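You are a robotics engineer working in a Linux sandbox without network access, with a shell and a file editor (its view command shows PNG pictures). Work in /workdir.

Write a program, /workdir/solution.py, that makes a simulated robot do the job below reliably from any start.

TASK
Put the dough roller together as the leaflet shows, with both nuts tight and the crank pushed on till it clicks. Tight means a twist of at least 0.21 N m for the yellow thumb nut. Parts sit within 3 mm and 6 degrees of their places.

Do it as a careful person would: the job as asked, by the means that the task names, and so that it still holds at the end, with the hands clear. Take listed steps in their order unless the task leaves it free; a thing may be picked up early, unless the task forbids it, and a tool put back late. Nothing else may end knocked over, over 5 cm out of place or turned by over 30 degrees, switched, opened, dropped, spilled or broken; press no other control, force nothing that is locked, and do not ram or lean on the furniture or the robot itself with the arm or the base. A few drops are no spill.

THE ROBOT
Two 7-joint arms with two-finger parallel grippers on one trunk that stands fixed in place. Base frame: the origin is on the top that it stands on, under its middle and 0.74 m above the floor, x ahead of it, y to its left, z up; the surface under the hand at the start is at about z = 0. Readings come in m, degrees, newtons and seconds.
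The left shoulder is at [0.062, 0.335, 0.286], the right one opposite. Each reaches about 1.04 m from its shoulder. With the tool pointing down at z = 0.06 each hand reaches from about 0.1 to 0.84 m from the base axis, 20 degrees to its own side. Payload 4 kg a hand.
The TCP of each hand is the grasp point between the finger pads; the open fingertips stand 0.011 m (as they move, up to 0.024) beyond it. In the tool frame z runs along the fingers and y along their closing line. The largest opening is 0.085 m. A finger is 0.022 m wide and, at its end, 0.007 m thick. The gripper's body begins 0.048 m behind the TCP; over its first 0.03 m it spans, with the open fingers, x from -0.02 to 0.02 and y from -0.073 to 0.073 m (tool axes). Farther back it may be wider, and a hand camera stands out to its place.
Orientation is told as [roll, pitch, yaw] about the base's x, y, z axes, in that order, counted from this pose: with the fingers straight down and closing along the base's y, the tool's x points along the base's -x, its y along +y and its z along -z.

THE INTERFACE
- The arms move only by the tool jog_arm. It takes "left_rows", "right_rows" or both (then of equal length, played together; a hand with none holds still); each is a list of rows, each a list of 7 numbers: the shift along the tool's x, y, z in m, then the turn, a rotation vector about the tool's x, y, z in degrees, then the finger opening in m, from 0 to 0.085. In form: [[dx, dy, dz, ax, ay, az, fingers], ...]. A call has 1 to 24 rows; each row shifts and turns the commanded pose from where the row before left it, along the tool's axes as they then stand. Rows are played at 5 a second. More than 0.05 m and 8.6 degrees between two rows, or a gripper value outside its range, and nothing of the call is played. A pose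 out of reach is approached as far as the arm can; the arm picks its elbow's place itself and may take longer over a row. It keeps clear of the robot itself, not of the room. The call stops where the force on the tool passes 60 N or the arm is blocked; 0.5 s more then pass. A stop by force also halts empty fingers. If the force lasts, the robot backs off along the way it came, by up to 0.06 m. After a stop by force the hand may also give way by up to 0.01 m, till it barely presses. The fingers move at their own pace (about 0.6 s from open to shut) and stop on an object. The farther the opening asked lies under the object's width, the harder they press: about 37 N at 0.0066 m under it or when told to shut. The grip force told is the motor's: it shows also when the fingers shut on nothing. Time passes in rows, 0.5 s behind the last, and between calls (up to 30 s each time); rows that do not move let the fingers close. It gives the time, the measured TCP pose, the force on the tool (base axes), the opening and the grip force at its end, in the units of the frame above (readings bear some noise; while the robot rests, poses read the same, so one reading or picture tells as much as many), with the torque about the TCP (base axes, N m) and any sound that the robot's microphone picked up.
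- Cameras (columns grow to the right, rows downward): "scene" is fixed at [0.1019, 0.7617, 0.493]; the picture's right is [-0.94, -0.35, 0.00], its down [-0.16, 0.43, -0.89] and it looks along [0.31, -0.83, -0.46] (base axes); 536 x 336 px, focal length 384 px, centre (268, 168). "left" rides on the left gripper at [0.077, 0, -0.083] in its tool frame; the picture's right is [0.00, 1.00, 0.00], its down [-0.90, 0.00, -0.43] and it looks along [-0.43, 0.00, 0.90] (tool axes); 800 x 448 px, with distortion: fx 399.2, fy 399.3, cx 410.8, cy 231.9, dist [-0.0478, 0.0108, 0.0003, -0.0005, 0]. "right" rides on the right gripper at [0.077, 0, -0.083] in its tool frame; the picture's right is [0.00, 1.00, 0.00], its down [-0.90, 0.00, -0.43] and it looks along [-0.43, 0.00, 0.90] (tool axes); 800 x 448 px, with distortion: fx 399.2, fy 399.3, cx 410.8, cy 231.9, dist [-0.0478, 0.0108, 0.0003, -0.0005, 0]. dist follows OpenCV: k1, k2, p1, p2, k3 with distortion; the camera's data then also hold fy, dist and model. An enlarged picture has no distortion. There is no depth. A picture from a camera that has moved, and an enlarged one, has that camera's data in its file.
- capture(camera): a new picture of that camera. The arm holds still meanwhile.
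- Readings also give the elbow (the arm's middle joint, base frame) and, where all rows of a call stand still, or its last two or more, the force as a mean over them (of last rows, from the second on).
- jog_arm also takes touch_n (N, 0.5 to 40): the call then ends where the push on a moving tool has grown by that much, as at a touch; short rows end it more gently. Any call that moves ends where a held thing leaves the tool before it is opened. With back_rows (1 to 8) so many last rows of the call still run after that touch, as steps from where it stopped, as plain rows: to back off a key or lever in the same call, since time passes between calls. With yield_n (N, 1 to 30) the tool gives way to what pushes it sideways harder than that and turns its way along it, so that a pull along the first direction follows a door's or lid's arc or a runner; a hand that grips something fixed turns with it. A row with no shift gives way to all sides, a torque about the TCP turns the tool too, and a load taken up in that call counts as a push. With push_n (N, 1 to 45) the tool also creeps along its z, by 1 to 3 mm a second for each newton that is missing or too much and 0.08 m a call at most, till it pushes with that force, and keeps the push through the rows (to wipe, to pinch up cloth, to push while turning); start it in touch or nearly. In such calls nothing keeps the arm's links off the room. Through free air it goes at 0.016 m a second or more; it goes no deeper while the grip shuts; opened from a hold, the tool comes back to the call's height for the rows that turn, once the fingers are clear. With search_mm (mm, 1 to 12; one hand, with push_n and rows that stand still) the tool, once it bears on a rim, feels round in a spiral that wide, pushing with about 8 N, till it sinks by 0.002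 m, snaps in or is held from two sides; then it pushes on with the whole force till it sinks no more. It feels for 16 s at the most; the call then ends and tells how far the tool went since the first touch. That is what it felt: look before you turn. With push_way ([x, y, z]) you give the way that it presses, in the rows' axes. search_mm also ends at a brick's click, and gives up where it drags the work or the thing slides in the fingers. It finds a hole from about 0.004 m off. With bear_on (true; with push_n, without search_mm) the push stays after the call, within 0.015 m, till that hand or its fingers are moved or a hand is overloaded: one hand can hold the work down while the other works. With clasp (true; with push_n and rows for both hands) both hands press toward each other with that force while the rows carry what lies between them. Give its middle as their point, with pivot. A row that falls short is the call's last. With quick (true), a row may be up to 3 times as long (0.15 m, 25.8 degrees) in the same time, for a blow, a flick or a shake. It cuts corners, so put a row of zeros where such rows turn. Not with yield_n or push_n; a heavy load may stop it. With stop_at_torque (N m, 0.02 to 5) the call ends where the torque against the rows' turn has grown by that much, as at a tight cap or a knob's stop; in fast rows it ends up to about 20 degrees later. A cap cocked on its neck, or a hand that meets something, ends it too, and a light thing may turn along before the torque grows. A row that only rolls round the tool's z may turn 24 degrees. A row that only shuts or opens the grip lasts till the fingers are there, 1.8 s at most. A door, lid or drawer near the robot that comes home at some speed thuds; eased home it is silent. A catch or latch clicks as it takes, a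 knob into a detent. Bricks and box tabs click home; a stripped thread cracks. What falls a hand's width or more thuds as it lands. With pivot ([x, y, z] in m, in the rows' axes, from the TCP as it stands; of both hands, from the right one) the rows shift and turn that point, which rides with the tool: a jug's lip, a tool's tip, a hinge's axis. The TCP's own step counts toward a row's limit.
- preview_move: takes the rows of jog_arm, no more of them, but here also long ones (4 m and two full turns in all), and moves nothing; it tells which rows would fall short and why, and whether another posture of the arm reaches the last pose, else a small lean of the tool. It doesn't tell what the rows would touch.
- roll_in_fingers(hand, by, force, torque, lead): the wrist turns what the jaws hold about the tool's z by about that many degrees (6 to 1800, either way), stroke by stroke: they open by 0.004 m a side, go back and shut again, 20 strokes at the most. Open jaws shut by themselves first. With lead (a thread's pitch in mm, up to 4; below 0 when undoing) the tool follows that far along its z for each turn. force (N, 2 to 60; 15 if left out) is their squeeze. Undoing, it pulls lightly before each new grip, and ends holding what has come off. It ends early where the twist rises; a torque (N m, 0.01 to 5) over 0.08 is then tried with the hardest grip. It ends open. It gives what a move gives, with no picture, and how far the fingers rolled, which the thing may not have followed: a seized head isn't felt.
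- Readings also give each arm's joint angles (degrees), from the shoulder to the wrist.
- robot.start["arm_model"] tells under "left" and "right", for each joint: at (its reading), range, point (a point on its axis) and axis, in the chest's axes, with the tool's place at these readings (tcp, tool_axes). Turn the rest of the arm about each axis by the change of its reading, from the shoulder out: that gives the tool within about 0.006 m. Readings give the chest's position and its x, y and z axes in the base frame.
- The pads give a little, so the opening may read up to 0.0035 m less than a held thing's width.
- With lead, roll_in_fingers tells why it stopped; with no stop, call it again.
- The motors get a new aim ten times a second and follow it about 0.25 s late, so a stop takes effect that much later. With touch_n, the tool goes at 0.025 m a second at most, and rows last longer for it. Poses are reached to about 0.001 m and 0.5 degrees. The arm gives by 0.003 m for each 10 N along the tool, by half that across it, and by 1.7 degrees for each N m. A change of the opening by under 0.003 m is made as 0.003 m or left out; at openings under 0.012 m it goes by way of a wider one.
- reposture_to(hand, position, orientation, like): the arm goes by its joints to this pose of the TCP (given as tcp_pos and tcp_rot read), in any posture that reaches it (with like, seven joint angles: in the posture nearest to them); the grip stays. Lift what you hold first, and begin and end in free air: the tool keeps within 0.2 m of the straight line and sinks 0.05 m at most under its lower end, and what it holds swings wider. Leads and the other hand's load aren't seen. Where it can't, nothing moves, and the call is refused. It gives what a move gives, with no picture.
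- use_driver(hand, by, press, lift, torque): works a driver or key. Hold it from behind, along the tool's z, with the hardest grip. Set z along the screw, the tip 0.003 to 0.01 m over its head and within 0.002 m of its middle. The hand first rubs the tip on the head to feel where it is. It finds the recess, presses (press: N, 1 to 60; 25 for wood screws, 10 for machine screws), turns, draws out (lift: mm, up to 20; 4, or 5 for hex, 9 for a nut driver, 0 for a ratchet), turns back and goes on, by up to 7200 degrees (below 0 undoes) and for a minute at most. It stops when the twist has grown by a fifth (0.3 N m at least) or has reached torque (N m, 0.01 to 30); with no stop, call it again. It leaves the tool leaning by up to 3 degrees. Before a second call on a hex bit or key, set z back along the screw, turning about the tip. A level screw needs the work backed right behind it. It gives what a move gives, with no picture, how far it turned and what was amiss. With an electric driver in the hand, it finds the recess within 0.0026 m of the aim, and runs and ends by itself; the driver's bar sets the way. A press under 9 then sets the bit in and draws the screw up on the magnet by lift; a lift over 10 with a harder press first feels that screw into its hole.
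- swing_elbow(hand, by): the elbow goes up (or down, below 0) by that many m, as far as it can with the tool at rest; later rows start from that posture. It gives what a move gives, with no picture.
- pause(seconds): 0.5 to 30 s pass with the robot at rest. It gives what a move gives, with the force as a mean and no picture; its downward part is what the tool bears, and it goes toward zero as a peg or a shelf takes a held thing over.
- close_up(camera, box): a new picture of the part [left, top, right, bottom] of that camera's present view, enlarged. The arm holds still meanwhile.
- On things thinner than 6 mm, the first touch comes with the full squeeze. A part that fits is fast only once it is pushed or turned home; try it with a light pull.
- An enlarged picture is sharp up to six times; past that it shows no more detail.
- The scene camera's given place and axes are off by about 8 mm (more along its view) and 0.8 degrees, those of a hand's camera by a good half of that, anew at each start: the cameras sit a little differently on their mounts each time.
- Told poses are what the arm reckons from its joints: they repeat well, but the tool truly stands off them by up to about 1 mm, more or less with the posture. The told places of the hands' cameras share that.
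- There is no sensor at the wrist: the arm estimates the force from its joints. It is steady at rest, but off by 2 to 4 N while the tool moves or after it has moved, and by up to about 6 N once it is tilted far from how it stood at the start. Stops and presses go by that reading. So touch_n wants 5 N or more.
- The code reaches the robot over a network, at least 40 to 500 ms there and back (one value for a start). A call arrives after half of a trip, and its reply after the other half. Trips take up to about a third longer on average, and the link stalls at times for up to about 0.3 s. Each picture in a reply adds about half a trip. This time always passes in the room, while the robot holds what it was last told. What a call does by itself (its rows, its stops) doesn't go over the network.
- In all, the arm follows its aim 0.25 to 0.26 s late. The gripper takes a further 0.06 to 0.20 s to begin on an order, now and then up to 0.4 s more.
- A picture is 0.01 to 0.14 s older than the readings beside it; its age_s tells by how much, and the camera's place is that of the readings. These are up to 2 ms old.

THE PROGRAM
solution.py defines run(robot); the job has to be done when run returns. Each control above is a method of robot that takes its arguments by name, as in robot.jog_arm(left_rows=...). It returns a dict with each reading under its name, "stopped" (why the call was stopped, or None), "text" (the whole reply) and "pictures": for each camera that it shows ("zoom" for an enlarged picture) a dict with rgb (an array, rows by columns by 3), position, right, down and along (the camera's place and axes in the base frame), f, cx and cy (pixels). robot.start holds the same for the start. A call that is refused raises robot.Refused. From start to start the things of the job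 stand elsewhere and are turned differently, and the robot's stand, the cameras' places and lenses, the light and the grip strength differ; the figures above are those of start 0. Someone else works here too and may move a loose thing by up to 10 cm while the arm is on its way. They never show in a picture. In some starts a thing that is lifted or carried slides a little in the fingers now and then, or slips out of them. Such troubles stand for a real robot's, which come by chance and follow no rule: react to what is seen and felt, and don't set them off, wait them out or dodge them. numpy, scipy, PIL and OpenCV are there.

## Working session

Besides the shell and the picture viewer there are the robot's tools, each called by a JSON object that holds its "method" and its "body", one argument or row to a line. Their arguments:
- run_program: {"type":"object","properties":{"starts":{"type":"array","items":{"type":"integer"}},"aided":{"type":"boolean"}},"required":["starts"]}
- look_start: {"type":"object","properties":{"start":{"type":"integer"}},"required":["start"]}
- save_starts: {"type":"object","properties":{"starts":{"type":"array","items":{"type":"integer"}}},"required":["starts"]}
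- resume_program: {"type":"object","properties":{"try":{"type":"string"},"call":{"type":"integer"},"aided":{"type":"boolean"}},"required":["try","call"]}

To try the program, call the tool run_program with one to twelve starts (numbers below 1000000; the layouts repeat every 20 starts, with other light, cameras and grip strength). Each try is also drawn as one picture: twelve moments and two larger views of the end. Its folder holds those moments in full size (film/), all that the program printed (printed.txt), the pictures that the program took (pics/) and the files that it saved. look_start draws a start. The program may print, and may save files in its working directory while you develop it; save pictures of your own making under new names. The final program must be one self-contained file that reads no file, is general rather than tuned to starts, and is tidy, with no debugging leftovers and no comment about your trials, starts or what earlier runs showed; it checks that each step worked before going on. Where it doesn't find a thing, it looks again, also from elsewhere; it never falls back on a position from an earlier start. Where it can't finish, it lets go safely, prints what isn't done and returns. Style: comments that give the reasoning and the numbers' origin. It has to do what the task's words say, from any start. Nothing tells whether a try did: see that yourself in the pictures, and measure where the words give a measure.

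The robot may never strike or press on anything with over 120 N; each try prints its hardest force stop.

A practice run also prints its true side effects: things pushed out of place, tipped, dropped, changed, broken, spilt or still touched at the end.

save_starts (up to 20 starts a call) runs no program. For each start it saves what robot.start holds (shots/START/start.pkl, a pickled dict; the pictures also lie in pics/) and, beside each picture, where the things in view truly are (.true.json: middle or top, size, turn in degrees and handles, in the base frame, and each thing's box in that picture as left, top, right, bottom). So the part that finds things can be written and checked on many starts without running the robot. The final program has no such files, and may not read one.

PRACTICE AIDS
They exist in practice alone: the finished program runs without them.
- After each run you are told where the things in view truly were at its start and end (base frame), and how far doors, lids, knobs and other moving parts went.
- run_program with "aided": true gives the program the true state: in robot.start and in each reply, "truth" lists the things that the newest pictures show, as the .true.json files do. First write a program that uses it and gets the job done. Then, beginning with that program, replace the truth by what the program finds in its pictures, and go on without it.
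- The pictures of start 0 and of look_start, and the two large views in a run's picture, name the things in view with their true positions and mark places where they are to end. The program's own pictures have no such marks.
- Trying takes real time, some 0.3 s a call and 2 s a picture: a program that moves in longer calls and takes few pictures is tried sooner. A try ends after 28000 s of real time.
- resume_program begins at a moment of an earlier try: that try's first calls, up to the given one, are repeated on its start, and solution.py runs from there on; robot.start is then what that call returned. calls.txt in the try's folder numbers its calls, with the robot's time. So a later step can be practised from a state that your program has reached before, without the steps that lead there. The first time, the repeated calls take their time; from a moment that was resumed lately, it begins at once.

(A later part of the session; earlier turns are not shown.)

```bash
cd /workdir && ls && ls src tmp | head -100 && wc -l src/* && cat tmp/build.py
```

```text
bak
pics
runs
shots
solution.py
src
start0
tmp
src:
a_geom.py
b_parts.py
c_view.py
d_arm.py
e_find.py
f_cell.py
g_survey.py
h_plan.py
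i_hand.py
j_job.py

tmp:
D_left.pkl
D_right.pkl
O.pkl
a.png
b.png
base.py
build.py
cl
data.py
dev.py
dev0.py
e1.py
e2.py
e3.py
e4.py
e5.py
e6.py
e7.py
e8.py
ed.py
ev
fd.pkl
fd2.pkl
ins
kin.py
lay.png
lay.py
lg
m.py
o0
o1
o2
seat.py
show.py
spy.py
src_ctx2
st.py
t1.py
t10.py
t11.py
t12.py
t13.py
t14.py
t2.py
t20.py
t21.py
t22.py
t23.py
t24.py
t25.py
t26.py
t27.py
t3.py
t30.py
t31.py
t32.py
t33.py
t34.py
t35.py
t4.py
t40.py
t41.py
t42.py
t43.py
t44.py
t45.py
t5.py
t6.py
t7.py
t8.py
t9.py
tail_a.py
tail_b.py
tail_c.py
tail_d.py
tail_f.py
tail_survey.py
   184 src/a_geom.py
   255 src/b_parts.py
   281 src/c_view.py
   234 src/d_arm.py
   257 src/e_find.py
   168 src/f_cell.py
   199 src/g_survey.py
   164 src/h_plan.py
   382 src/i_hand.py
    54 src/j_job.py
  2178 total
import glob,sys,pickle,base64
a=sys.argv[1:]
s=''.join(open(f).read() for f in sorted(glob.glob('/workdir/src/*.py')))
st=None
if a and a[0]=='-r':
    with open(a[1]+'/states.pkl','rb') as f:
        while True:
            tag,st=pickle.load(f)
            if tag==a[2]:break
    print('resume at call',st['n']);a=a[3:]
for f in a: s+='\n\n'+open(f).read()
if a: s+='\nSTATE='+(f'pickle.loads(base64.b64decode({base64.b64encode(pickle.dumps(st))!r}))' if st else 'None')+'\n'
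open('/workdir/solution.py','w').write(s)
```

```bash
cd /workdir && cp -r src bak/ctx8a && python3 tmp/build.py && wc solution.py && sed -n 1,450p solution.py
```

```text
  2178  13648 110879 solution.py
import collections
import functools
import itertools

import cv2
import numpy as np
from scipy.optimize import least_squares
from scipy.sparse.csgraph import dijkstra
from scipy.spatial import ConvexHull
from scipy.spatial.distance import cdist
from scipy.spatial.transform import Rotation

MM = 0.001


# ---------------------------------------------------------------- poses
# A pose is a 4 x 4 matrix from a thing's own axes to the base frame, in metres.

def shift(x=0.0, y=0.0, z=0.0):
    pose = np.eye(4)
    pose[:3, 3] = x, y, z
    return pose


def turn(x=0.0, y=0.0, z=0.0):
    """Turn by a rotation vector given in degrees."""
    pose = np.eye(4)
    pose[:3, :3] = cv2.Rodrigues(np.radians([x, y, z]).astype(float))[0]
    return pose


def inv(pose):
    back = np.eye(4)
    back[:3, :3] = pose[:3, :3].T
    back[:3, 3] = -pose[:3, :3].T @ pose[:3, 3]
    return back


def apply(pose, points):
    return np.asarray(points) @ pose[:3, :3].T + pose[:3, 3]


def rotvec(pose):
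    """Rotation vector of a pose, in degrees."""
    return Rotation.from_matrix(pose[:3, :3]).as_rotvec(degrees=True)


def nudged(pose, step):
    """The pose shifted by step[:3] (m) and turned about its own origin by step[3:] (rad), in its parent's axes."""
    out = pose.copy()
    out[:3, :3] = cv2.Rodrigues(np.asarray(step[3:], float))[0] @ pose[:3, :3]
    out[:3, 3] += step[:3]
    return out


def raised(pose, by):
    return shift(z=by) @ pose


def tilt_of(pose, axis=2):
    """Angle (degrees) between one of the pose's axes and the vertical, either way up."""
    return np.degrees(np.arccos(min(abs(pose[2, axis]), 1.0)))


def heading(pose):
    """Direction of the pose's x axis on the table, in degrees."""
    return np.degrees(np.arctan2(pose[1, 0], pose[0, 0]))


def levelled(pose):
    """The pose stood squarely on the table."""
    return shift(*pose[:2, 3]) @ turn(z=heading(pose))


def cube(middle, half):
    return middle + half * np.array(list(itertools.product((-1, 1), repeat=3)))


def angle_between(a, b):
    return np.degrees(np.arctan2(np.linalg.norm(np.cross(a, b)), np.dot(a, b)))


def wrap(degrees, period=360.0):
    return (degrees + period / 2) % period - period / 2


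# ---------------------------------------------------------------- shapes

class Solid:
    """A convex piece: the hull of some corners, grown by a rounding radius."""

    def __init__(self, corners_mm, rounding_mm=0.0, shade=''):
        self.corners = np.asarray(corners_mm, float) * MM
        self.rounding = rounding_mm * MM
        self.shade = shade
        normals = np.unique(np.round(ConvexHull(self.corners).equations[:, :3], 6) + 0.0, axis=0)
        if rounding_mm:
            bevels = np.array([a + b for a, b in itertools.combinations(normals, 2) if abs(a @ b) < 0.5])
            normals = np.vstack([normals, bevels / np.linalg.norm(bevels, axis=1)[:, None]])
        self.planes = np.column_stack([normals, -(self.corners @ normals.T).max(0) - self.rounding])


def box(xs, ys, zs, rounding=0.0, shade=''):
    spans = [(min(span) + rounding, max(span) - rounding) for span in (xs, ys, zs)]
    return Solid(list(itertools.product(*spans)), rounding, shade)


def slab(outline_xz, ys, rounding=0.0, shade=''):
    """A convex outline in the x-z plane, drawn out along y."""
    return Solid([(x, y, z) for x, z in outline_xz for y in ys], rounding, shade)


def circle(axis, centre, radius, sides=24):
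    angles = np.arange(sides) * 2 * np.pi / sides
    points = np.tile(np.asarray(centre, float), (sides, 1))
    points[:, (axis + 1) % 3] += radius * np.cos(angles)
    points[:, (axis + 2) % 3] += radius * np.sin(angles)
    return points


def lathe(axis, centre, profile, shade=''):
    """A convex round piece; profile lists (place along the axis, radius)."""
    # The 24 flats lie on average 0.6 % inside their corners.
    rings = [circle(axis, np.add(centre, np.eye(3)[axis] * at), radius * 1.006) for at, radius in profile]
    return Solid(np.vstack(rings), 0.0, shade)


class Shape:
    """A rigid thing: convex pieces, and the rims of holes and end faces as (axis, side it opens to, centre, radius)."""

    def __init__(self, solids, holes=()):
        self.solids = solids
        self.holes = [(np.eye(3)[axis] * side, np.array(centre) * MM, circle(axis, centre, radius) * MM)
                      for axis, side, centre, radius in holes]
        self.planes = np.vstack([solid.planes for solid in solids])
        self.first_plane = np.cumsum([0] + [len(solid.planes) for solid in solids[:-1]])
        self.shades = np.array([solid.shade for solid in solids])
        self.corners = np.vstack([solid.corners for solid in solids])
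        lows = np.array([solid.corners.min(0) - solid.rounding for solid in solids])
        highs = np.array([solid.corners.max(0) + solid.rounding for solid in solids])
        self.box_middles, self.box_halves = (lows + highs) / 2, (highs - lows) / 2
        self.middle, self.half = (lows.min(0) + highs.max(0)) / 2, (highs.max(0) - lows.min(0)) / 2
        self.radius = np.linalg.norm(self.half)

    def ray_depths(self, pose, rays):
        """For rays from the origin of the frame that pose leads to: how far along each meets each piece."""
        back = inv(pose)
        slope = (rays @ back[:3, :3].T) @ self.planes[:, :3].T
        height = self.planes[:, :3] @ back[:3, 3] + self.planes[:, 3]
        at = -height / np.where(np.abs(slope) < 1e-12, 1e-12, slope)
        enter = np.maximum.reduceat(np.where(slope < 0, at, -np.inf), self.first_plane, axis=1)
        leave = np.minimum.reduceat(np.where(slope >= 0, at, np.inf), self.first_plane, axis=1)
        return np.where((enter < leave) & (leave > 0), enter, np.inf)

    def distance(self, pose, points):
        """Each point's distance from the boxes around the pieces; below zero inside."""
        beyond = np.abs(apply(inv(pose), points)[:, None] - self.box_middles) - self.box_halves
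        return (np.linalg.norm(np.maximum(beyond, 0), axis=2) + np.minimum(beyond.max(2), 0)).min(1)


# The robot's moving parts are rows of balls, (x, y, z, radius) each: their distances are quick to find.

def beads(start, end, radius):
    count = int(np.linalg.norm(np.subtract(end, start)) / radius) + 2
    return np.column_stack([np.linspace(start, end, count), np.full(count, radius)])


def placed(pose, balls):
    return np.column_stack([apply(pose, balls[:, :3]), balls[:, 3]])


def gap_to_bodies(balls, bodies):
    """Least distance from the balls to the (shape, pose) pairs; 0.1 m stands for anything more."""
    least = 0.1
    for shape, pose in bodies:
        near = balls[np.linalg.norm(balls[:, :3] - apply(pose, shape.middle), axis=1) - balls[:, 3]
                     < shape.radius + max(least, 0)]
        if len(near):
            least = min(least, (shape.distance(pose, near[:, :3]) - near[:, 3]).min())
    return least


def gap_to_balls(balls, others):
    return (cdist(balls[:, :3], others[:, :3]) - balls[:, 3:] - others[:, 3]).min()


# ---------------------------------------------------------------- the kit
# Sizes are in mm, measured on enlarged pictures of the parts. The frame's origin is under the middle of its foot;
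# its x points away from the feed table's brackets and its -y to the crank's side.

SLOT_X, SLOT_Y = 20.0, 75.4
FOOT_TOP, SILL, POST_TOP, STUD_TOP = 14.0, 50.0, 150.0, 168.5
STUDS = [(SLOT_X - 21.6, SLOT_Y), (SLOT_X + 21.6, -SLOT_Y)]
PEG_X, PEG_Y, BRACKET_TOP, PEG_TOP = -60.4, 40.2, 89.5, 95.5
WHITE_HEIGHT, RED_HEIGHT, BLUE_HEIGHT = 26.6, 42.8, 29.1
PLATE_THICK, HANDLE_TOP, COLLAR_FACE, SHAFT_END = 7.0, 29.0, -104.5, -119.4
CRANK_ARM, HUB_LENGTH, CRANK_SEAT = 49.7, 25.0, -103.5


def frame_shape():
    solids = [box((-80, 80), (-92, 92), (1, FOOT_TOP), 1.5, 'green')]
    for side, stud in zip((1, -1), STUDS):
        post, bracket = (side * (SLOT_Y - 7), side * (SLOT_Y + 7)), (side * (PEG_Y - 6), side * (PEG_Y + 6))
        solids += [box((SLOT_X - 29.7, SLOT_X + 29.7), post, (10, SILL), 1.2, 'green'),
                   box((SLOT_X - 29.7, SLOT_X - 13.6), post, (SILL - 2, POST_TOP), 1.2, 'green'),
                   box((SLOT_X + 13.6, SLOT_X + 29.7), post, (SILL - 2, POST_TOP), 1.2, 'green'),
                   lathe(2, (*stud, 0), [(POST_TOP, 4), (STUD_TOP - 2.6, 4), (STUD_TOP, 2.85)], 'steel'),
                   box((-70.3, -52.4), bracket, (10, BRACKET_TOP), 1.2, 'green'),
                   box((-70.3, -22.2), bracket, (BRACKET_TOP - 12, BRACKET_TOP), 1.2, 'green'),
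                   lathe(2, (PEG_X, side * PEG_Y, 0), [(BRACKET_TOP, 4), (PEG_TOP - 2.1, 4), (PEG_TOP, 2.4)], 'steel')]
    return Shape(solids)


def block_shape(height, notch_below, notch_above, shade):
    """A core that slides between two posts, with a flange on either face and notches for the shafts."""
    solids = []
    for half, ys in ((18, (7.8, 11.7)), (18, (-11.7, -7.8)), (13, (-7.8, 7.8))):
        corners = [(half, 2), (half, height - 2), (half - 2, height), (half - 2, 0)]
        corners += [(8.4, height), (3.5, height - 6.5)] if notch_above else [(0, height)]
        corners += [(8.4, 0), (3.5, 6.5)] if notch_below else [(0, 0)]
        solids += [slab([(side * x, z) for x, z in corners], ys, 0, shade) for side in (1, -1)]
        solids.append(box((-3.5, 3.5), ys, (6.5 * notch_below, height - 6.5 * notch_above), 0, shade))
    return Shape(solids)


def roller_shape(shade, long_stub):
    def turned(profile, shade='steel'):
        return lathe(1, (0, 0, 0), profile, shade)

    solids = [turned([(-62.2, 18), (-60.2, 20), (60.2, 20), (62.2, 18)], shade), turned([(62.2, 6), (89, 6)]),
              turned([(-62.2, 6), (-100 if long_stub else -89, 6)])]
    if long_stub:
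        solids += [turned([(-100, 9), (COLLAR_FACE, 9)]), turned([(COLLAR_FACE, 6), (SHAFT_END + 2.8, 6), (SHAFT_END, 4)])]
    # A steel end face mirrors the table, so its rim shows more clearly than its outline.
    return Shape(solids, [(1, side, (0, side * 62.2, 0), 18) for side in (1, -1)])


FRAME = frame_shape()
# The plate's rim mirrors the table, so only its top face shows an outline.
PLATE_SHAPE = Shape([box((-31, 31), (-87.5, 87.5), (PLATE_THICK - 0.3, PLATE_THICK), 0, 'steel'),
                     box((-6.3, 6.3), (-27.4, 27.4), (PLATE_THICK, PLATE_THICK + 3), 0, 'dark'),
                     box((-6.8, 6.8), (-27.5, 27.5), (PLATE_THICK - 1.5, HANDLE_TOP), 1.5, 'dark')],
                    [(2, 1, (x - SLOT_X, y, PLATE_THICK), 5.1) for x, y in STUDS])
NUT_SHAPE = Shape([lathe(2, (0, 0, 0), [(7, 14.5), (18, 14.5)], 'yellow'), lathe(2, (0, 0, 0), [(0, 9), (7, 9)], 'yellow')],
                  [(2, 1, (0, 0, 18), 4.4), (2, -1, (0, 0, 0), 4.4)])
FEED_SHAPE = Shape([box((-34, 34), (-62, 62), (0, 6), 0, 'white')]
                   + [box((-34, 28), (side * 56, side * 62), (5, 26), 0.5, 'white') for side in (1, -1)],
                   [(2, face, (-18.1, side * PEG_Y, 3 + 3 * face), 4.85) for side in (1, -1) for face in (1, -1)])
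# The crank's origin is in the mouth of its hub, which opens toward +y; its arm points along -z.
CRANK_SHAPE = Shape([lathe(1, (0, 0, 0), [(0, 12), (-HUB_LENGTH, 12)], 'steel'),
                     box((-6.5, 6.5), (-HUB_LENGTH, -18), (-55.6, 0), 0.5, 'steel'),
                     lathe(1, (0, 0, -CRANK_ARM), [(-25, 8.9), (-31, 11.6), (-65, 11.6), (-71, 8.9)], 'dark')],
                    [(1, 1, (0, 0, 0), 8.2)])
# The stand on which the rollers wait, 40 mm either side of its middle.
REST_AXIS = 33.5
ROLLER_REST = Shape([box((-70, 70), (side * 66, side * 85), (0, 22), 0, 'wood') for side in (1, -1)]
                    + [box((side * 56, side * 70), (-85, 85), (0, 12), 0, 'wood') for side in (1, -1)]
                    + [box((x - 14, x + 14), (y - 5, y + 5), (0, 36), 0, 'wood') for x in (40, -40) for y in (75, -75)])
# The leaflet's stand is a wedge; its origin is the middle of the sheet's lower edge, and its z runs up the sheet.
LEAFLET_LEAN = 36
LEAFLET = Shape([slab([(0, 0), (0, 326), (156, 112)], (-210, 210))])


def fingertip(opening):
    """How far the fingertips stand beyond the TCP: the fingers swing on links of 57.5 mm, 37 mm out when open."""
    return np.sqrt(0.0575 ** 2 - (opening / 2 - 0.0057) ** 2) - 0.0331


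# A way to hold a part: the tool's pose in the part's axes, and the part's width between the pads.
Grip = collections.namedtuple('Grip', 'pose width')


def pinches(point, closing, width, beyond, angles=(0,), approach=(0, 0, -1)):
    """Grips across a point, with the fingertips that far beyond it, swung by these angles about the closing line."""
    grips = []
    for angle, flip in itertools.product(angles, (0, 180)):
        pose = shift(*np.multiply(point, MM))
        pose[:3, :3] = np.column_stack([np.cross(closing, approach), closing, approach])
        grips.append(Grip(pose @ turn(y=angle) @ turn(z=flip) @ shift(z=beyond * MM - fingertip(width * MM)), width * MM))
    return grips


def standing(shape, pose):
    """The pose raised or lowered till the shape touches the table."""
    return raised(pose, -apply(pose, shape.corners)[:, 2].min())


def lying(shape, *turns):
    """Poses of the shape on the table, turned by each of these rotation vectors."""
    return [standing(shape, turn(*vector)) for vector in turns]


def tipped(shape, pose, axis, angle):
    """The standing pose tipped on to an edge; None unless it would rock back even from half as far again."""
    middle = shift(*apply(pose, shape.middle))
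    poses = [standing(shape, middle @ turn(*axis * angle * share) @ inv(middle) @ pose) for share in (1, 1.4, 1.5)]
    return poses[0] if apply(poses[2], shape.middle)[2] >= apply(poses[1], shape.middle)[2] else None


class Kind:
    """One sort of part.

    rests: the ways it can lie on the table, from the handiest on; twins: turns that leave it looking the same;
    round_about: the axis about which any turn does so; grips: those it can be mounted with; spare_grips: those that
    serve to turn it over or move it."""

    def __init__(self, name, shape, rests, twins, grips, spare_grips=(), round_about=None):
        self.name, self.shape, self.rests, self.round_about = name, shape, rests, round_about
        self.twins = [np.eye(4)] + list(twins)
        self.grips, self.spare_grips = list(grips), list(spare_grips)
        # The shade that most of it has.
        self.shade = shape.shades[np.prod(shape.box_halves, axis=1).argmax()]
        cells = [np.linspace(-half, half, int(half.max() / 0.01) + 2) + middle
                 for middle, half in zip(shape.box_middles, shape.box_halves)]
        spots = np.vstack([list(itertools.product(*cell.T)) for cell in cells])
        spots = spots[np.unique(np.round(spots / 0.012), axis=0, return_index=True)[1]]
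        self.balls = np.column_stack([spots, np.zeros(len(spots))])

    def offset(self, pose, other):
        """How far (m) and by how much (degrees) two poses differ, leaving out turns that change nothing."""
        distance = np.linalg.norm(apply(pose, self.shape.middle) - apply(other, self.shape.middle))
        if self.round_about is None:
            return distance, min(np.linalg.norm(rotvec(inv(pose @ twin) @ other)) for twin in self.twins)
        axis = self.round_about
        return distance, min(angle_between((pose @ twin)[:3, axis], other[:3, axis]) for twin in self.twins)

    def same(self, pose, other, metres, degrees):
        distance, angle = self.offset(pose, other)
        return distance < metres and angle < degrees

    def rank(self, pose):
        """Which of its rests the pose is nearest to."""
        return int(np.argmin([min(np.linalg.norm(((pose @ twin)[2] - rest[2]) * [1, 1, 1, 10]) for twin in self.twins)
                              for rest in self.rests]))

    def headings(self, rest):
        """The turns about the vertical worth trying for a part that lies so; long parts need finer steps."""
        upright = tilt_of(rest) < 1
        if upright and self.round_about == 2:
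            return [0]
        return range(0, 180 if upright and len(self.twins) > 1 else 360, 15 if self.shape.radius < 0.06 else 8)


class Part:
    """One part, where it is and how well it was seen there; doubtful while it is not sure which way up it lies."""

    def __init__(self, kind, pose, score=0.0, doubtful=False):
        self.kind, self.pose, self.score, self.doubtful = kind, pose, score, doubtful

    @property
    def body(self):
        return self.kind.shape, self.pose

    @property
    def middle(self):
        return apply(self.pose, self.kind.shape.middle)


X, Y, Z = np.eye(3)
LEANS = (0, 10, -10, 20, -20, 30, -30)
ALL_ROUND = range(0, 360, 15)


def block_kind(shade, height, notch_below, notch_above):
    shape = block_shape(height, notch_below, notch_above, shade)
    rests = lying(shape, (0, 0, 0), (0, 90, 0), (90, 0, 0)) + ([] if notch_below == notch_above else lying(shape, (0, 180, 0)))
    # Held by its flanges near the top, a block gets deepest into its slot before the hand meets the frame.
    grips = pinches((0, 0, height - 8), Y, 23.4, 7, LEANS)
    middle = (0, 0, height / 2)
    # The shallower of these grips stay above a nut or a plate that lies against the block.
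    spare = [grip for closing, width, beyond in ((Y, 23.4, 2), (Y, 23.4, -5), (X, 36, 1), (X, 36, -5))
             for grip in pinches(middle, closing, width, beyond, ALL_ROUND)]
    return Kind(f'{shade} block', shape, rests, [turn(z=180)], grips, spare)


def roller_kind(name, shade, long_stub):
    shape = roller_shape(shade, long_stub)
    return Kind(name, shape, [shift(z=REST_AXIS * MM), *lying(shape, (0, 0, 0))], [] if long_stub else [turn(z=180)],
                pinches((0, 0, 0), X, 40, 10, LEANS), round_about=1)


WHITE = block_kind('white', WHITE_HEIGHT, False, True)
RED = block_kind('red', RED_HEIGHT, True, True)
BLUE = block_kind('blue', BLUE_HEIGHT, True, False)
STEEL = roller_kind('steel roller', 'steel', True)
WOOD = roller_kind('wooden roller', 'wood', False)
ROLLERS = (STEEL, WOOD)
PLATE = Kind('top plate', PLATE_SHAPE, [np.eye(4)], [turn(z=180)], pinches((0, 0, 19), X, 13, 8, LEANS),
             pinches((0, 0, 19), X, 13, 6, (40, -40, 50, -50)))
AROUND = [(np.cos(angle), np.sin(angle), 0) for angle in np.radians(range(0, 180, 30))]
NUT = Kind('thumb nut', NUT_SHAPE, lying(NUT_SHAPE, (0, 0, 0), (0, 90, 0), (0, 180, 0)),
           [turn(z=angle) for angle in range(30, 360, 30)],
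           [grip for closing in AROUND for grip in pinches((0, 0, 12.5), closing, 29.5, 7)],
           [grip for closing in AROUND for z in (12.5, 9) for grip in pinches((0, 0, z), closing, 29.5, 2, ALL_ROUND)],
           round_about=2)
FEED = Kind('feed table', FEED_SHAPE, [np.eye(4)], [],
            [grip for side in (1, -1) for grip in pinches((-6, side * 59, 17), Y, 6, 8, LEANS)])
# The crank is held by its arm's faces, midway between hub and handle: then a pad pushes it on, not just friction.
CRANK = Kind('crank', CRANK_SHAPE, lying(CRANK_SHAPE, (0, -90, 0), (0, 90, 0)), [],
             [grip for up in (1, -1) for grip in pinches((0, -21.5, -25), Y, 7, 5, approach=(-up, 0, 0))],
             [grip for up in (1, -1) for grip in pinches((0, -3.5, 0), Z, 24, 5, LEANS, (-up, 0, 0))])


def at(x, y, z):
    return shift(x * MM, y * MM, z * MM)


# One of the leaflet's steps, in the frame's axes. goals: the poses that count as seated. waypoints: where, in mm from
# the seat, the part is lined up by eye; the last one lies just outside what guides it home. slide: how many mm it may
# be left to slide down its guides, where the hand cannot follow it all the way.
Step = collections.namedtuple('Step', 'kind goals waypoints slide')
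WHITE_TOP = SILL + WHITE_HEIGHT
RED_TOP = WHITE_TOP + RED_HEIGHT
# A shaft of 6 mm radius lies in a notch 6.5 mm deep.
LOWER_AXIS, UPPER_AXIS = WHITE_TOP - 0.5, RED_TOP - 0.5


def from_above(kind, x, y, z, heights, slide=0):
    return Step(kind, [at(x, y, z) @ twin for twin in kind.twins], [(0, 0, height - z) for height in heights], slide)


def block_steps(kind, z):
    """The posts guide a block once it is 10 mm between them."""
    slide = min(POST_TOP - 10 - z, 50)
    return [from_above(kind, SLOT_X, side * SLOT_Y, z, (STUD_TOP + 12, POST_TOP + 4), slide) for side in (1, -1)]


STEPS = [*block_steps(WHITE, SILL),
         from_above(STEEL, SLOT_X, 0, LOWER_AXIS, (STUD_TOP + 35, LOWER_AXIS + 24), 6),
         *block_steps(RED, WHITE_TOP),
         from_above(WOOD, SLOT_X, 0, UPPER_AXIS, (STUD_TOP + 35, UPPER_AXIS + 24), 6),
         *block_steps(BLUE, RED_TOP),
         from_above(PLATE, SLOT_X, 0, POST_TOP, (STUD_TOP + 25, STUD_TOP + 4)),
         *[from_above(NUT, *stud, POST_TOP + PLATE_THICK, (STUD_TOP + 25, STUD_TOP + 5)) for stud in STUDS],
         # The feed table's far edge ends under the top plate, so it comes in from the near side.
         Step(FEED, [at(PEG_X + 18.1, 0, BRACKET_TOP)], [(-25, 0, 95), (-20, 0, 16), (0, 0, PEG_TOP + 4 - BRACKET_TOP)], 0),
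         # The crank goes on at any angle.
         Step(CRANK, [at(SLOT_X, CRANK_SEAT, LOWER_AXIS) @ turn(y=angle) for angle in range(-90, 91, 5)],
              [(0, -45, 60), (0, -35, 0), (0, SHAFT_END - CRANK_SEAT - 6, 0)], 0)]


# ---------------------------------------------------------------- fitting outlines to pictures

# How a camera differs from what is told of it: the mount's error as a pose, and a factor on the focal length.
Optics = collections.namedtuple('Optics', 'mount focal')
NOMINAL_OPTICS = Optics(np.eye(4), 1.0)


class View:
    """One picture, freed of distortion, with the camera's pose and what may hide things in it."""
```

```bash
cd /workdir && sed -n 450,960p solution.py
```

```text
    """One picture, freed of distortion, with the camera's pose and what may hide things in it."""

    def __init__(self, picture, optics=NOMINAL_OPTICS, table_hue=None):
        self.table_hue = table_hue
        self.f, self.centre = picture['f'], np.array([picture['cx'], picture['cy']])
        rgb = np.ascontiguousarray(picture['rgb'])
        if picture.get('dist') is not None:
            lens = np.array([[self.f, 0, self.centre[0]], [0, picture['fy'], self.centre[1]], [0, 0, 1]])
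            ideal = lens.copy()
            ideal[1, 1] = self.f
            maps = cv2.initUndistortRectifyMap(lens, np.asarray(picture['dist'], float), None, ideal,
                                               rgb.shape[1::-1], cv2.CV_32FC1)
            rgb = cv2.remap(rgb, *maps, cv2.INTER_CUBIC, borderMode=cv2.BORDER_REPLICATE)
        # The told centre counts from the picture's corner, array indices from the first pixel's middle.
        self.centre = self.centre - 0.5
        self.rgb = cv2.GaussianBlur(rgb.astype(np.float32), (0, 0), 0.7)
        self.size = np.array(rgb.shape[1::-1])
        self.told = np.eye(4)
        axes = np.array([picture['right'], picture['down'], picture['along']]).T
        self.told[:3, :3] = Rotation.from_matrix(axes).as_matrix()
        self.told[:3, 3] = picture['position']
        self.told_f = self.f
        self.correct(optics)
        self.screens, self.robot = [], np.zeros((0, 4))

    def correct(self, optics):
        self.pose, self.f = self.told @ optics.mount, self.told_f * optics.focal
        self.masks = self.robot_mask = None

    def pixels(self, in_camera):
        return in_camera[..., :2] / np.maximum(in_camera[..., 2:], 1e-3) * self.f + self.centre

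    def project(self, points):
        return self.pixels(apply(inv(self.pose), points))

    def rays(self, pixels):
        pixels = np.asarray(pixels, float)
        return np.concatenate([(pixels - self.centre) / self.f, np.ones(pixels.shape[:-1] + (1,))], axis=-1)

    def on_level(self, pixels, z):
        """Where the pixels' rays meet the level z."""
        rays = self.rays(pixels) @ self.pose[:3, :3].T
        return self.pose[:3, 3] + rays * (z - self.pose[2, 3]) / np.minimum(rays[..., 2:], -1e-3)

    def inside(self, pixels, margin=0):
        return np.all((pixels >= margin) & (pixels <= self.size - 1 - margin), axis=-1)

    def faces(self, shape, pose):
        """Whether the shape lies before the camera, with its middle in the picture or nearly."""
        middle = apply(inv(self.pose) @ pose, shape.middle)
        return middle[2] > 0.7 * shape.radius and self.inside(self.pixels(middle), -40)

    def sample(self, image, pixels):
        pixels = pixels.astype(np.float32)
        return cv2.remap(image, pixels[..., 0], pixels[..., 1], cv2.INTER_LINEAR, borderMode=cv2.BORDER_REPLICATE)

    def polygons(self, shape, pose):
        """The outline, in pixels, of each piece that lies before the camera, with its shade."""
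        to_camera = inv(self.pose) @ pose
        for solid in shape.solids:
            corners = apply(to_camera, solid.corners)
            corners = corners[corners[:, 2] > 0.01]
            if len(corners) > 2:
                pixels = np.clip(self.pixels(corners), -2e4, 2e4).astype(np.float32)
                yield cv2.convexHull(pixels)[:, 0], solid.shade

    def paint(self, bodies, shades):
        """Masks of the pixels that the (shape, pose) pairs cover: with any piece, and with one of these shades."""
        polygons = [each for body in bodies for each in self.polygons(*body)]
        return (filled([polygon for polygon, _ in polygons], self.size),
                filled([polygon for polygon, shade in polygons if shade in shades], self.size))

    def behind_robot(self, in_camera, margin):
        """Which of these points (in the camera's axes) the robot hides, grown by a margin."""
        balls = placed(inv(self.pose), self.robot).astype(np.float32)
        balls = balls[balls[:, 2] > 0]
        length = np.linalg.norm(in_camera, axis=1)[:, None]
        ahead = (in_camera / length).astype(np.float32) @ balls[:, :3].T
        grazing = np.sqrt(np.maximum((balls[:, :3] ** 2).sum(1) - (balls[:, 3] + margin) ** 2, 1e-6))
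        return np.any((ahead > grazing) & (ahead < length), axis=1)

    def paint_robot(self, margin):
        pixels = np.stack(np.meshgrid(*(np.arange(1.5, side, 4) for side in self.size)), -1)
        mask = self.behind_robot(self.rays(pixels).reshape(-1, 3) * 2, margin).reshape(pixels.shape[:2])
        return cv2.resize(mask.astype(np.uint8), self.size, interpolation=cv2.INTER_LINEAR)


def filled(polygons, size):
    mask = np.zeros(size[::-1], np.uint8)
    for polygon in polygons:
        cv2.fillConvexPoly(mask, np.round(polygon * 4).astype(np.int32), 1, shift=2)
    return mask


def outline(view, shape, pose, count=300):
    """Points of the shape's visible contours (in its own axes) and their outward normals in the picture."""
    to_camera = inv(view.pose) @ pose
    loops = []
    for solid in shape.solids:
        corners = apply(to_camera, solid.corners)
        if corners[:, 2].min() > 0.005:
            order = cv2.convexHull(view.pixels(corners).astype(np.float32), returnPoints=False)[:, 0]
            loops.append((corners[order], solid.rounding, solid.shade))
    for facing, centre, rim in shape.holes:
        sight = apply(to_camera, centre)
        if to_camera[:3, :3] @ facing @ sight < -0.08 * np.linalg.norm(sight):
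            loops.append((apply(to_camera, rim), 0.0, 'hole'))
    if not loops:
        return np.zeros((0, 3)), np.zeros((0, 2))
    lengths = [np.linalg.norm(np.roll(view.pixels(loop), -1, 0) - view.pixels(loop), axis=1) for loop, _, _ in loops]
    spacing = np.clip(sum(length.sum() for length in lengths) / count, 1.5, 10.0)
    points, normals, shades = [], [], []
    for (loop, rounding, shade), length in zip(loops, lengths):
        sense = -1 if shade == 'hole' else 1
        ends = np.cumsum(length)
        at = np.arange(spacing / 2, ends[-1], spacing / 2 if sense < 0 else spacing)
        side = np.searchsorted(ends, at)
        start, end = loop[side], np.roll(loop, -1, 0)[side]
        part = (1 - (ends[side] - at) / length[side])[:, None]
        part = part * start[:, 2:] / (part * start[:, 2:] + (1 - part) * end[:, 2:])
        away = np.cross(start, end)
        away *= (-sense * np.sign(away @ loop.mean(0)) / np.linalg.norm(away, axis=1))[:, None]
        points.append(start + part * (end - start) + away * rounding)
        normals.append(away[:, :2] / np.linalg.norm(away[:, :2], axis=1)[:, None])
        shades += [shade] * len(at)
    points, normals, shades = np.vstack(points), np.vstack(normals), np.array(shades)
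    keep = view.inside(view.pixels(points), 4)
    points, normals, shades = points[keep], normals[keep], shades[keep]
    if len(points):
        # A contour counts where the eye, passing just outside it, meets another colour, or the same one at least
        # 6 mm farther on: that leaves out hidden stretches and the seams between pieces.
        pixels, depth = view.pixels(points), points[:, 2]
        met = shape.ray_depths(to_camera, view.rays(pixels + normals * (0.25 * MM * view.f / depth)[:, None]))
        keep = met.min(1) - depth > np.where(shape.shades[met.argmin(1)] == shades, 6 * MM, -0.8 * MM)
        for other, place in view.screens:
            other_pose = inv(view.pose) @ place
            centre = apply(other_pose, other.middle)
            sights = points / np.linalg.norm(points, axis=1)[:, None]
            near = np.flatnonzero(keep & (np.linalg.norm(np.cross(sights, centre), axis=1) < other.radius + 0.005))
            for offset in (-2, 2) if len(near) else ():
                rays = view.rays(pixels[near] + offset * normals[near])
                keep[near] &= other.ray_depths(other_pose, rays).min(1) > depth[near] + 1 * MM
        keep &= ~view.behind_robot(points, 0.3 * MM)
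        points, normals = points[keep], normals[keep]
    return apply(inv(to_camera), points), normals


def edge_peaks(view, pixels, normals, reach):
    """The three clearest colour steps across each contour point: (offsets in pixels, clearness 0..1)."""
    offsets = np.arange(-np.ceil(reach) - 2, np.ceil(reach) + 2.1, 0.5)
    line = pixels[:, None] + offsets[None, :, None] * normals[:, None]
    along = normals[:, None, ::-1] * [1, -1]
    colours = sum(view.sample(view.rgb, line + k * along) for k in (-1.2, 0, 1.2)) / 3

    def size_of_step(values):
        # Hue counts three times as much as brightness: shadows and rounded rims change only the latter.
        step = values[:, 4:] - values[:, :-4]
        grey = step.mean(2)
        return np.sqrt(grey ** 2 + 9 * ((step - grey[..., None]) ** 2).mean(2))

    # In logarithms a dark part's edge is as clear as a light one's, but they would pull its place to the dark side.
    strength, plain = size_of_step(np.log(colours + 40)), size_of_step(colours)
    left, mid, right = plain[:, :-2], plain[:, 1:-1], plain[:, 2:]
    peak = (mid > left) & (mid >= right)
    place = offsets[3:-3] + 0.25 * (right - left) / np.maximum(2 * mid - left - right, 1e-6)
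    strength = np.where(peak, strength[:, 1:-1], 0)
    best = np.argsort(-strength, axis=1)[:, :3]
    strength = np.take_along_axis(strength, best, 1)
    return np.take_along_axis(place, best, 1), strength ** 2 / (strength ** 2 + 0.1 ** 2)


class Match:
    """A shape's contour points in one view, with the picture's edges near them."""

    def __init__(self, view, shape, pose, reach, count=300):
        self.view = view
        self.points, self.normals = outline(view, shape, pose, count)
        self.places = self.clearness = np.zeros((0, 3))
        if len(self.points):
            pixels = view.project(apply(pose, self.points))
            offsets, self.clearness = edge_peaks(view, pixels, self.normals, reach)
            self.places = np.where(self.clearness > 0, offsets, 1e3) + (pixels * self.normals).sum(1)[:, None]

    def misfit(self, pose, scale):
        """Each point's distance (px) to its likeliest edge, and how much that edge is believed."""
        gaps = self.places - (self.view.project(apply(pose, self.points)) * self.normals).sum(1)[:, None]
        belief = self.clearness / (1 + (gaps / scale) ** 2) ** 2
        best = belief.argmax(1)[:, None]
        return np.take_along_axis(gaps, best, 1)[:, 0], np.take_along_axis(belief, best, 1)[:, 0]

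    def gradient(self, pose):
        """Change of each point's place along its normal (px) with a nudge of the pose."""
        points = apply(pose, self.points)
        local = apply(inv(self.view.pose), points)
        pull = np.column_stack([self.normals, -(self.normals * local[:, :2]).sum(1) / local[:, 2]])
        pull = (pull * (self.view.f / local[:, 2:])) @ self.view.pose[:3, :3].T
        return np.hstack([pull, np.cross(points - pose[:3, 3], pull)])


def fit(views, shape, pose, slack, reach_mm, count=300):
    """Slide the shape till its contours lie on the pictures' edges.

    slack holds how far the pose is expected to be off, as a 6 x n matrix whose columns are nudges of one standard
    deviation; reach_mm is how far edges are first looked for. Returns the pose and the share of the contour (0..1)
    that lies on a clear edge."""
    start, weights = pose, np.zeros(slack.shape[1])
    per_mm = [view.f * MM / max(apply(inv(view.pose) @ pose, shape.middle)[2], 0.03) for view in views]
    reaches = [reach_mm]
    while reaches[-1] * max(per_mm) > 3:
        reaches.append(reaches[-1] / 2)
    for reach in reaches + reaches[-1:]:
        spans = [max(reach * k, 2.5) for k in per_mm]
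        matches = [Match(view, shape, pose, span, count) for view, span in zip(views, spans)]
        if sum(len(match.points) for match in matches) < 12:
            return pose, 0.0
        for narrowing in (0.7, 0.5, 0.35, 0.35):
            normal, pull = np.eye(len(weights)), -weights
            for match, span in zip(matches, spans):
                gaps, belief = match.misfit(pose, span * narrowing)
                rows = match.gradient(pose) @ slack
                # Neighbouring points err together, so each counts as if it were as uncertain as the search is wide.
                weighted = rows * (belief / (0.6 * span) ** 2)[:, None]
                normal, pull = normal + weighted.T @ rows, pull + weighted.T @ gaps
            weights = weights + np.linalg.solve(normal, pull)
            pose = nudged(start, slack @ weights)
    belief = np.concatenate([match.misfit(pose, max(1.5, 0.5 * k))[1] for match, k in zip(matches, per_mm)])
    return pose, float(belief.mean())


def spread(xy_mm=0.0, z_mm=0.0, tilt=0.0, yaw=0.0):
    """Slack for fit: level shift, height, tilt and turn about the vertical (degrees)."""
    return np.diag([xy_mm * MM, xy_mm * MM, z_mm * MM, *np.radians([tilt, tilt, yaw])])


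def calibrate(views, shape, poses):
    """A hand camera's true optics, from views in which a standing shape has been fitted one by one.

    Only with the true mount and focal length does the shape stand at one place in all of them. Returns the optics,
    that place, and how far (mm) each view still disagrees."""
    start = levelled(poses[0])
    # Standard deviations: the mount is told to be off by some 5 mm and 0.5 degrees and each pose of the arm by up to
    # 1 mm; the shape stands level at z = 0.
    expected = np.r_[[5 * MM] * 3, np.radians([0.5] * 3), 0.005, 0.05, 0.05, 0.7 * MM, np.radians([0.1, 0.1, 10]),
                     np.tile(np.r_[[0.4 * MM] * 3, np.radians([0.08] * 3)], len(views))]

    def arrange(x):
        x = x * expected
        optics = Optics(nudged(np.eye(4), x[:6]), 1 + x[6])
        for view in views:
            view.correct(optics)
        place = nudged(start, x[7:13])
        return optics, place, [nudged(view.pose, slip) @ inv(view.pose) @ place
                               for view, slip in zip(views, x[13:].reshape(-1, 6))]

    def across(match, pose):
        return (match.view.project(apply(pose, match.points)) * match.normals).sum(1)

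    x = np.zeros(len(expected))
    for _ in range(2):
        matches = [Match(view, shape, pose, 3) for view, pose in zip(views, poses)]
        misfits = [match.misfit(pose, 1.5) for match, pose in zip(matches, poses)]
        targets = [across(match, pose) + gaps for match, pose, (gaps, _) in zip(matches, poses, misfits)]

        def errors(x):
            each = zip(matches, arrange(x)[2], targets, misfits)
            return np.concatenate([x] + [(across(match, pose) - target) * np.sqrt(belief) / 1.5
                                         for match, pose, target, (_, belief) in each])

        x = least_squares(errors, x, max_nfev=12).x
        optics, place, poses = arrange(x)
    return optics, place, np.array([np.linalg.norm(pose[:3, 3] - place[:3, 3]) / MM for pose in poses])


# ---------------------------------------------------------------- the arms

class Trouble(Exception):
    """Something did not go as meant."""


class Hopeless(Trouble):
    """A trouble that another try will not mend."""


WIDE = 0.085
# The tool's pose at orientation [0, 0, 0], and the hand camera's in the tool's axes.
TOOL_DOWN = np.diag([-1.0, 1.0, -1.0, 1.0])
CAMERA_LEAN = 25.5
CAMERA = shift(0.077, 0, -0.083) @ turn(y=-CAMERA_LEAN) @ turn(z=90)
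PICTURE_SIZE = np.array([800, 448])


@functools.cache
def hand_balls(opening_mm):
    """The gripper and its camera in the tool's axes. The links' sizes (mm) are those of a Robotiq 2F-85."""
    inner, tip = opening_mm / 2, fingertip(opening_mm * MM) / MM
    hinge = np.array([inner + 7.5, tip - 44.5])
    knuckle, pivot = hinge + [18, -6.5], np.array([30.6, -83])
    swing = np.radians(-7.4 + 46 * (85 - opening_mm) / 85)
    crank = pivot + 31.8 * np.array([np.cos(swing), np.sin(swing)])
    links = [((inner + 3.7, tip - 3.7), (inner + 3.7, tip - 34), 3.7, (-7.5, 0, 7.5)),
             ((inner + 6.5, tip - 22), hinge + [2, 0], 6, (-5, 5)), (hinge, knuckle, 7, (-7, 7)),
             (knuckle, crank, 8, (-6, 6)), (crank, pivot, 9, (-5, 5)), (hinge, (13.2, -77), 7, (-13, 0, 13))]
    balls = [beads((x, side * start[0], start[1]), (x, side * end[0], end[1]), radius)
             for start, end, radius, xs in links for x in xs for side in (1, -1)]
    balls += [beads((0, -12, -60), (0, 12, -60), 12), beads((0, -22, -82), (0, 22, -82), 21),
              beads((0, -8, -115), (0, 8, -115), 38),
              beads((50, 0, -110), (78, 0, -95), 20), beads((60, -30, -147), (60, 30, -147), 20), [[-38, 0, -99, 23]]]
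    return np.vstack(balls) * MM


def vantage(point, distance, azimuth, elevation):
    """The tool's pose at which its camera looks at the point from that far, along that bearing and so steeply down."""
    pose = turn(z=azimuth) @ turn(y=elevation + CAMERA_LEAN - 90) @ TOOL_DOWN
    return shift(*(point - apply(pose @ CAMERA, [0, 0, distance]))) @ pose


def off_singular(joints):
    """Degrees from the postures in which the arm can neither move every way nor feel forces: those with a straight
    wrist, and either an upright upper arm or a forearm rolled by a quarter turn."""
    return np.hypot(joints[5], min(abs(joints[1]), abs(90 - abs(joints[4]))))


class Arm:
    """One arm with its hand and camera. It is always used with joint 3 at zero: that keeps the elbow up, over the
    table and away from the walls."""

    # Some degrees inside the joints' ranges; beyond about 130 degrees of joint 7 the arm swings its elbow out.
    LOWEST = np.array([-165, -110, -90, 12, -90, -110, -132])
    HIGHEST = np.array([165, 110, 90, 141, 90, 113, 132])

    def __init__(self, cell, name):
        self.cell, self.name, self.side = cell, name, 1 if name == 'left' else -1
        start = cell.robot.start
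        model = start['arm_model'][name]
        self.pivots = np.add(model['point'], start['chest position'])
        self.axes, self.model_joints = np.array(model['axis']), np.array(model['at'])
        self.model_tool = shift(*np.add(model['tcp'], start['chest position']))
        self.model_tool[:3, :3] = Rotation.from_matrix(np.array(model['tool_axes']).T).as_matrix()
        # With all joints at zero the arm stands straight up, which shows its lengths and each joint's sense.
        pivots, axes, tool = self.chain(np.zeros(7))
        self.senses = np.sign(axes.sum(1))
        self.shoulder = np.append(pivots[0, :2], pivots[1, 2])
        self.lengths = np.diff([*pivots[1::2, 2], tool[2, 3]])
        self.straight = tool[:3, :3]
        self.lens = start['pictures'][name]
        self.optics, self.table_hue = NOMINAL_OPTICS, None
        # The opening last asked of the fingers.
        self.order = WIDE
        # What the hand carries, and that part's pose in the tool's axes.
        self.load = self.held = None
        self.park_at(self.shoulder[1])

    def park_at(self, y):
        """Where the hand waits: well above the things on the table, with joint 7 near the middle of its range."""
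        self.park = shift(0.30, y, 0.40) @ turn(z=180) @ TOOL_DOWN

    def reading(self, what):
        return np.array(self.cell.reading[f'{self.name}_{what}'])

    @property
    def pose(self):
        pose = shift(*self.reading('tcp_pos'))
        pose[:3, :3] = Rotation.from_euler('xyz', self.reading('tcp_rot'), degrees=True).as_matrix()
        return pose @ TOOL_DOWN

    @property
    def joints(self):
        return self.reading('joint angles')

    @property
    def opening(self):
        return float(np.clip(self.reading('grip_width'), 0, WIDE))

    def chain(self, joints):
        """The joints' pivots and axes, and the tool's pose."""
        pose, pivots, axes = np.eye(4), [], []
        for pivot, axis, angle in zip(self.pivots, self.axes, joints - self.model_joints):
            pivots.append(apply(pose, pivot))
            axes.append(pose[:3, :3] @ axis)
            link = turn(*axis * angle)
            link[:3, 3] = pivot - link[:3, :3] @ pivot
            pose = pose @ link
        return np.array(pivots), np.array(axes), pose @ self.model_tool

    def solve(self, pose):
        """Joint angles for the tool's pose, or None where it is out of reach."""
        upper, fore, hand = self.lengths
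        x, y, z = apply(pose, [0, 0, -hand]) - self.shoulder
        cosine = (x * x + y * y + z * z - upper ** 2 - fore ** 2) / (2 * upper * fore)
        if abs(cosine) > 1:
            return None
        bend = np.arccos(cosine)
        lift = np.arctan2(np.hypot(x, y), z) - np.arctan2(fore * np.sin(bend), upper + fore * cosine)
        bearing = np.arctan2(y, x)
        forearm = turn(z=np.degrees(bearing)) @ turn(y=np.degrees(lift + bend))
        wrist = forearm[:3, :3].T @ pose[:3, :3] @ self.straight.T
        way = 1 if wrist[0, 2] >= 0 else -1
        angles = [bearing, lift, 0, bend, np.arctan2(way * wrist[1, 2], way * wrist[0, 2]),
                  way * np.arccos(np.clip(wrist[2, 2], -1, 1)), np.arctan2(way * wrist[2, 1], -way * wrist[2, 0])]
        joints = np.degrees(angles) * self.senses
        return joints if np.all((joints >= self.LOWEST) & (joints <= self.HIGHEST)) and off_singular(joints) > 10 else None

    def balls(self, joints, opening=None, tool=None):
        """The arm in three lots: its column and upper arm, its forearm and wrist, its hand."""
        pivots, _, reckoned = self.chain(joints)
        tool = reckoned if tool is None else tool
        shoulder, elbow, wrist = self.shoulder, pivots[3], pivots[5]
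        near = np.vstack([beads(shoulder * [1, 1, 0], shoulder, 0.05), beads(shoulder, elbow, 0.05), [[*shoulder, 0.07]]])
        far = np.vstack([[[*elbow, 0.07], [*wrist, 0.06]], beads(elbow, wrist, 0.045),
                         beads(wrist, apply(tool, [0, 0, -0.16]), 0.044)])
        return near, far, placed(tool, hand_balls(round((self.opening if opening is None else opening) / MM)))

    def outline_balls(self):
        """The whole arm as it stands now."""
        return np.vstack(self.balls(self.joints, tool=self.pose))

    # ---- moving

    def jog(self, rows, **how):
        """Play the rows; tells whether they ran to their end."""
        for first in range(0, len(rows), 24):
            if self.cell.act('jog_arm', **{f'{self.name}_rows': rows[first:first + 24]}, **how)['stopped']:
                return False
        return True

    def rows(self, target, step):
        """Rows along the straight line to the target, each of this length and 8 degrees at the most."""
        start = self.pose
        way, twist = target[:3, 3] - start[:3, 3], rotvec(inv(start) @ target)
        count = int(max(np.linalg.norm(way) / step, np.linalg.norm(twist) / 8)) + 1
        return [[*map(float, way / count @ (start @ turn(*twist * k / count))[:3, :3]), *map(float, twist / count),
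                 self.order] for k in range(count)]

    def line(self, target, step=0.025):
        """A straight move through free air. Rows count from the arm's aim, which lies ahead of it after a push."""
        for _ in range(3):
            if not self.jog(self.rows(target, step)):
                break
            if np.linalg.norm(self.pose[:3, 3] - target[:3, 3]) < 0.003:
                return
        if self.cell.reading['stopped'] or np.linalg.norm(self.pose[:3, 3] - target[:3, 3]) > 0.006:
            raise Trouble(f"the {self.name} hand stopped short: {self.cell.reading['stopped']}")

    def home_in(self, target):
        """A short exact move. Friction leaves the hand up to a millimetre off its aim, so the rest is made up for."""
        for _ in range(4):
            if np.linalg.norm(self.pose[:3, 3] - target[:3, 3]) < 0.55 * MM:
                break
            self.line(target, 0.01)

    def feel(self, target, newtons=8, step=0.004):
        """A slow straight move that ends at a touch; tells whether it got there without one."""
        return self.jog(self.rows(target, step), touch_n=newtons)

    def hold_still(self, rows=1, **how):
        return self.jog([[0, 0, 0, 0, 0, 0, self.order]] * rows, **how)

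    def press(self, way, newtons, **how):
        """Creep along that way (base axes) till the push is so great."""
        self.hold_still(4, push_n=newtons, push_way=(way @ self.pose[:3, :3]).tolist(), **how)

    def set_opening(self, opening):
        self.order = float(np.clip(opening, 0, WIDE))
        self.hold_still(2)

    def reposture(self, target, joints):
        orientation = Rotation.from_matrix((target @ TOOL_DOWN)[:3, :3]).as_euler('xyz', degrees=True)
        reply = self.cell.act('reposture_to', hand=self.name, position=target[:3, 3].tolist(),
                              orientation=orientation.tolist(), like=joints.tolist())
        if reply['stopped'] or np.linalg.norm(self.pose[:3, 3] - target[:3, 3]) > 0.01:
            raise Trouble(f"the {self.name} arm stopped on its way: {reply['stopped']}")

    def swing(self, joints):
        """Turn all joints evenly to these angles. The robot keeps its tool near the straight line, so it would cut
        across a wide arc; an arc is therefore taken in pieces that bulge by 35 mm at the most. It may refuse to turn
        the wrist by half a turn at once, so that is done in pieces too."""
        for count in itertools.count(int(np.abs(joints - self.joints).max() / 150) + 1):
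            stops = np.linspace(self.joints, joints, 2 * count + 1)
            tools = np.array([self.chain(stop)[2] for stop in stops])
            places = tools[:, :3, 3]
            if np.linalg.norm(places[1::2] - (places[:-1:2] + places[2::2]) / 2, axis=1).max() < 0.035:
                break
        for tool, stop in zip(tools[2::2], stops[2::2]):
            self.reposture(tool, stop)

    # ---- looking

    def look(self, points=None):
        """A picture from the hand's camera; given points, one enlarged to hold them."""
        self.cell.settle()
        if points is None:
            picture = self.cell.robot.capture(camera=self.name)['pictures'][self.name]
        else:
            local = apply(inv(self.pose @ CAMERA @ self.optics.mount), points)
            pixels = local[:, :2] / np.maximum(local[:, 2:], 0.02) * self.lens['f'] + [self.lens['cx'], self.lens['cy']]
            low, high = np.clip([pixels.min(0), pixels.max(0)], 0, PICTURE_SIZE)
            half = PICTURE_SIZE / 2 * np.clip(((high - low) / PICTURE_SIZE).max(), 1 / 6, 1)
            middle = np.clip((low + high) / 2, half, PICTURE_SIZE - half)
            window = [int(round(edge)) for edge in (*middle - half, *middle + half)]
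            picture = self.cell.robot.close_up(camera=self.name, box=window)['pictures']['zoom']
        view = View(picture, self.optics, self.table_hue)
        view.robot = np.vstack([arm.outline_balls() for arm in self.cell.arms])
        # The camera's own housing is behind its lens.
        view.robot = view.robot[np.linalg.norm(view.robot[:, :3] - view.told[:3, 3], axis=1) > view.robot[:, 3] + 0.02]
        return view


# ---------------------------------------------------------------- finding things by colour and outline

def hues(rgb):
    """Red and blue against green, as logarithms: shade cancels out, and a colour cast only shifts them."""
```

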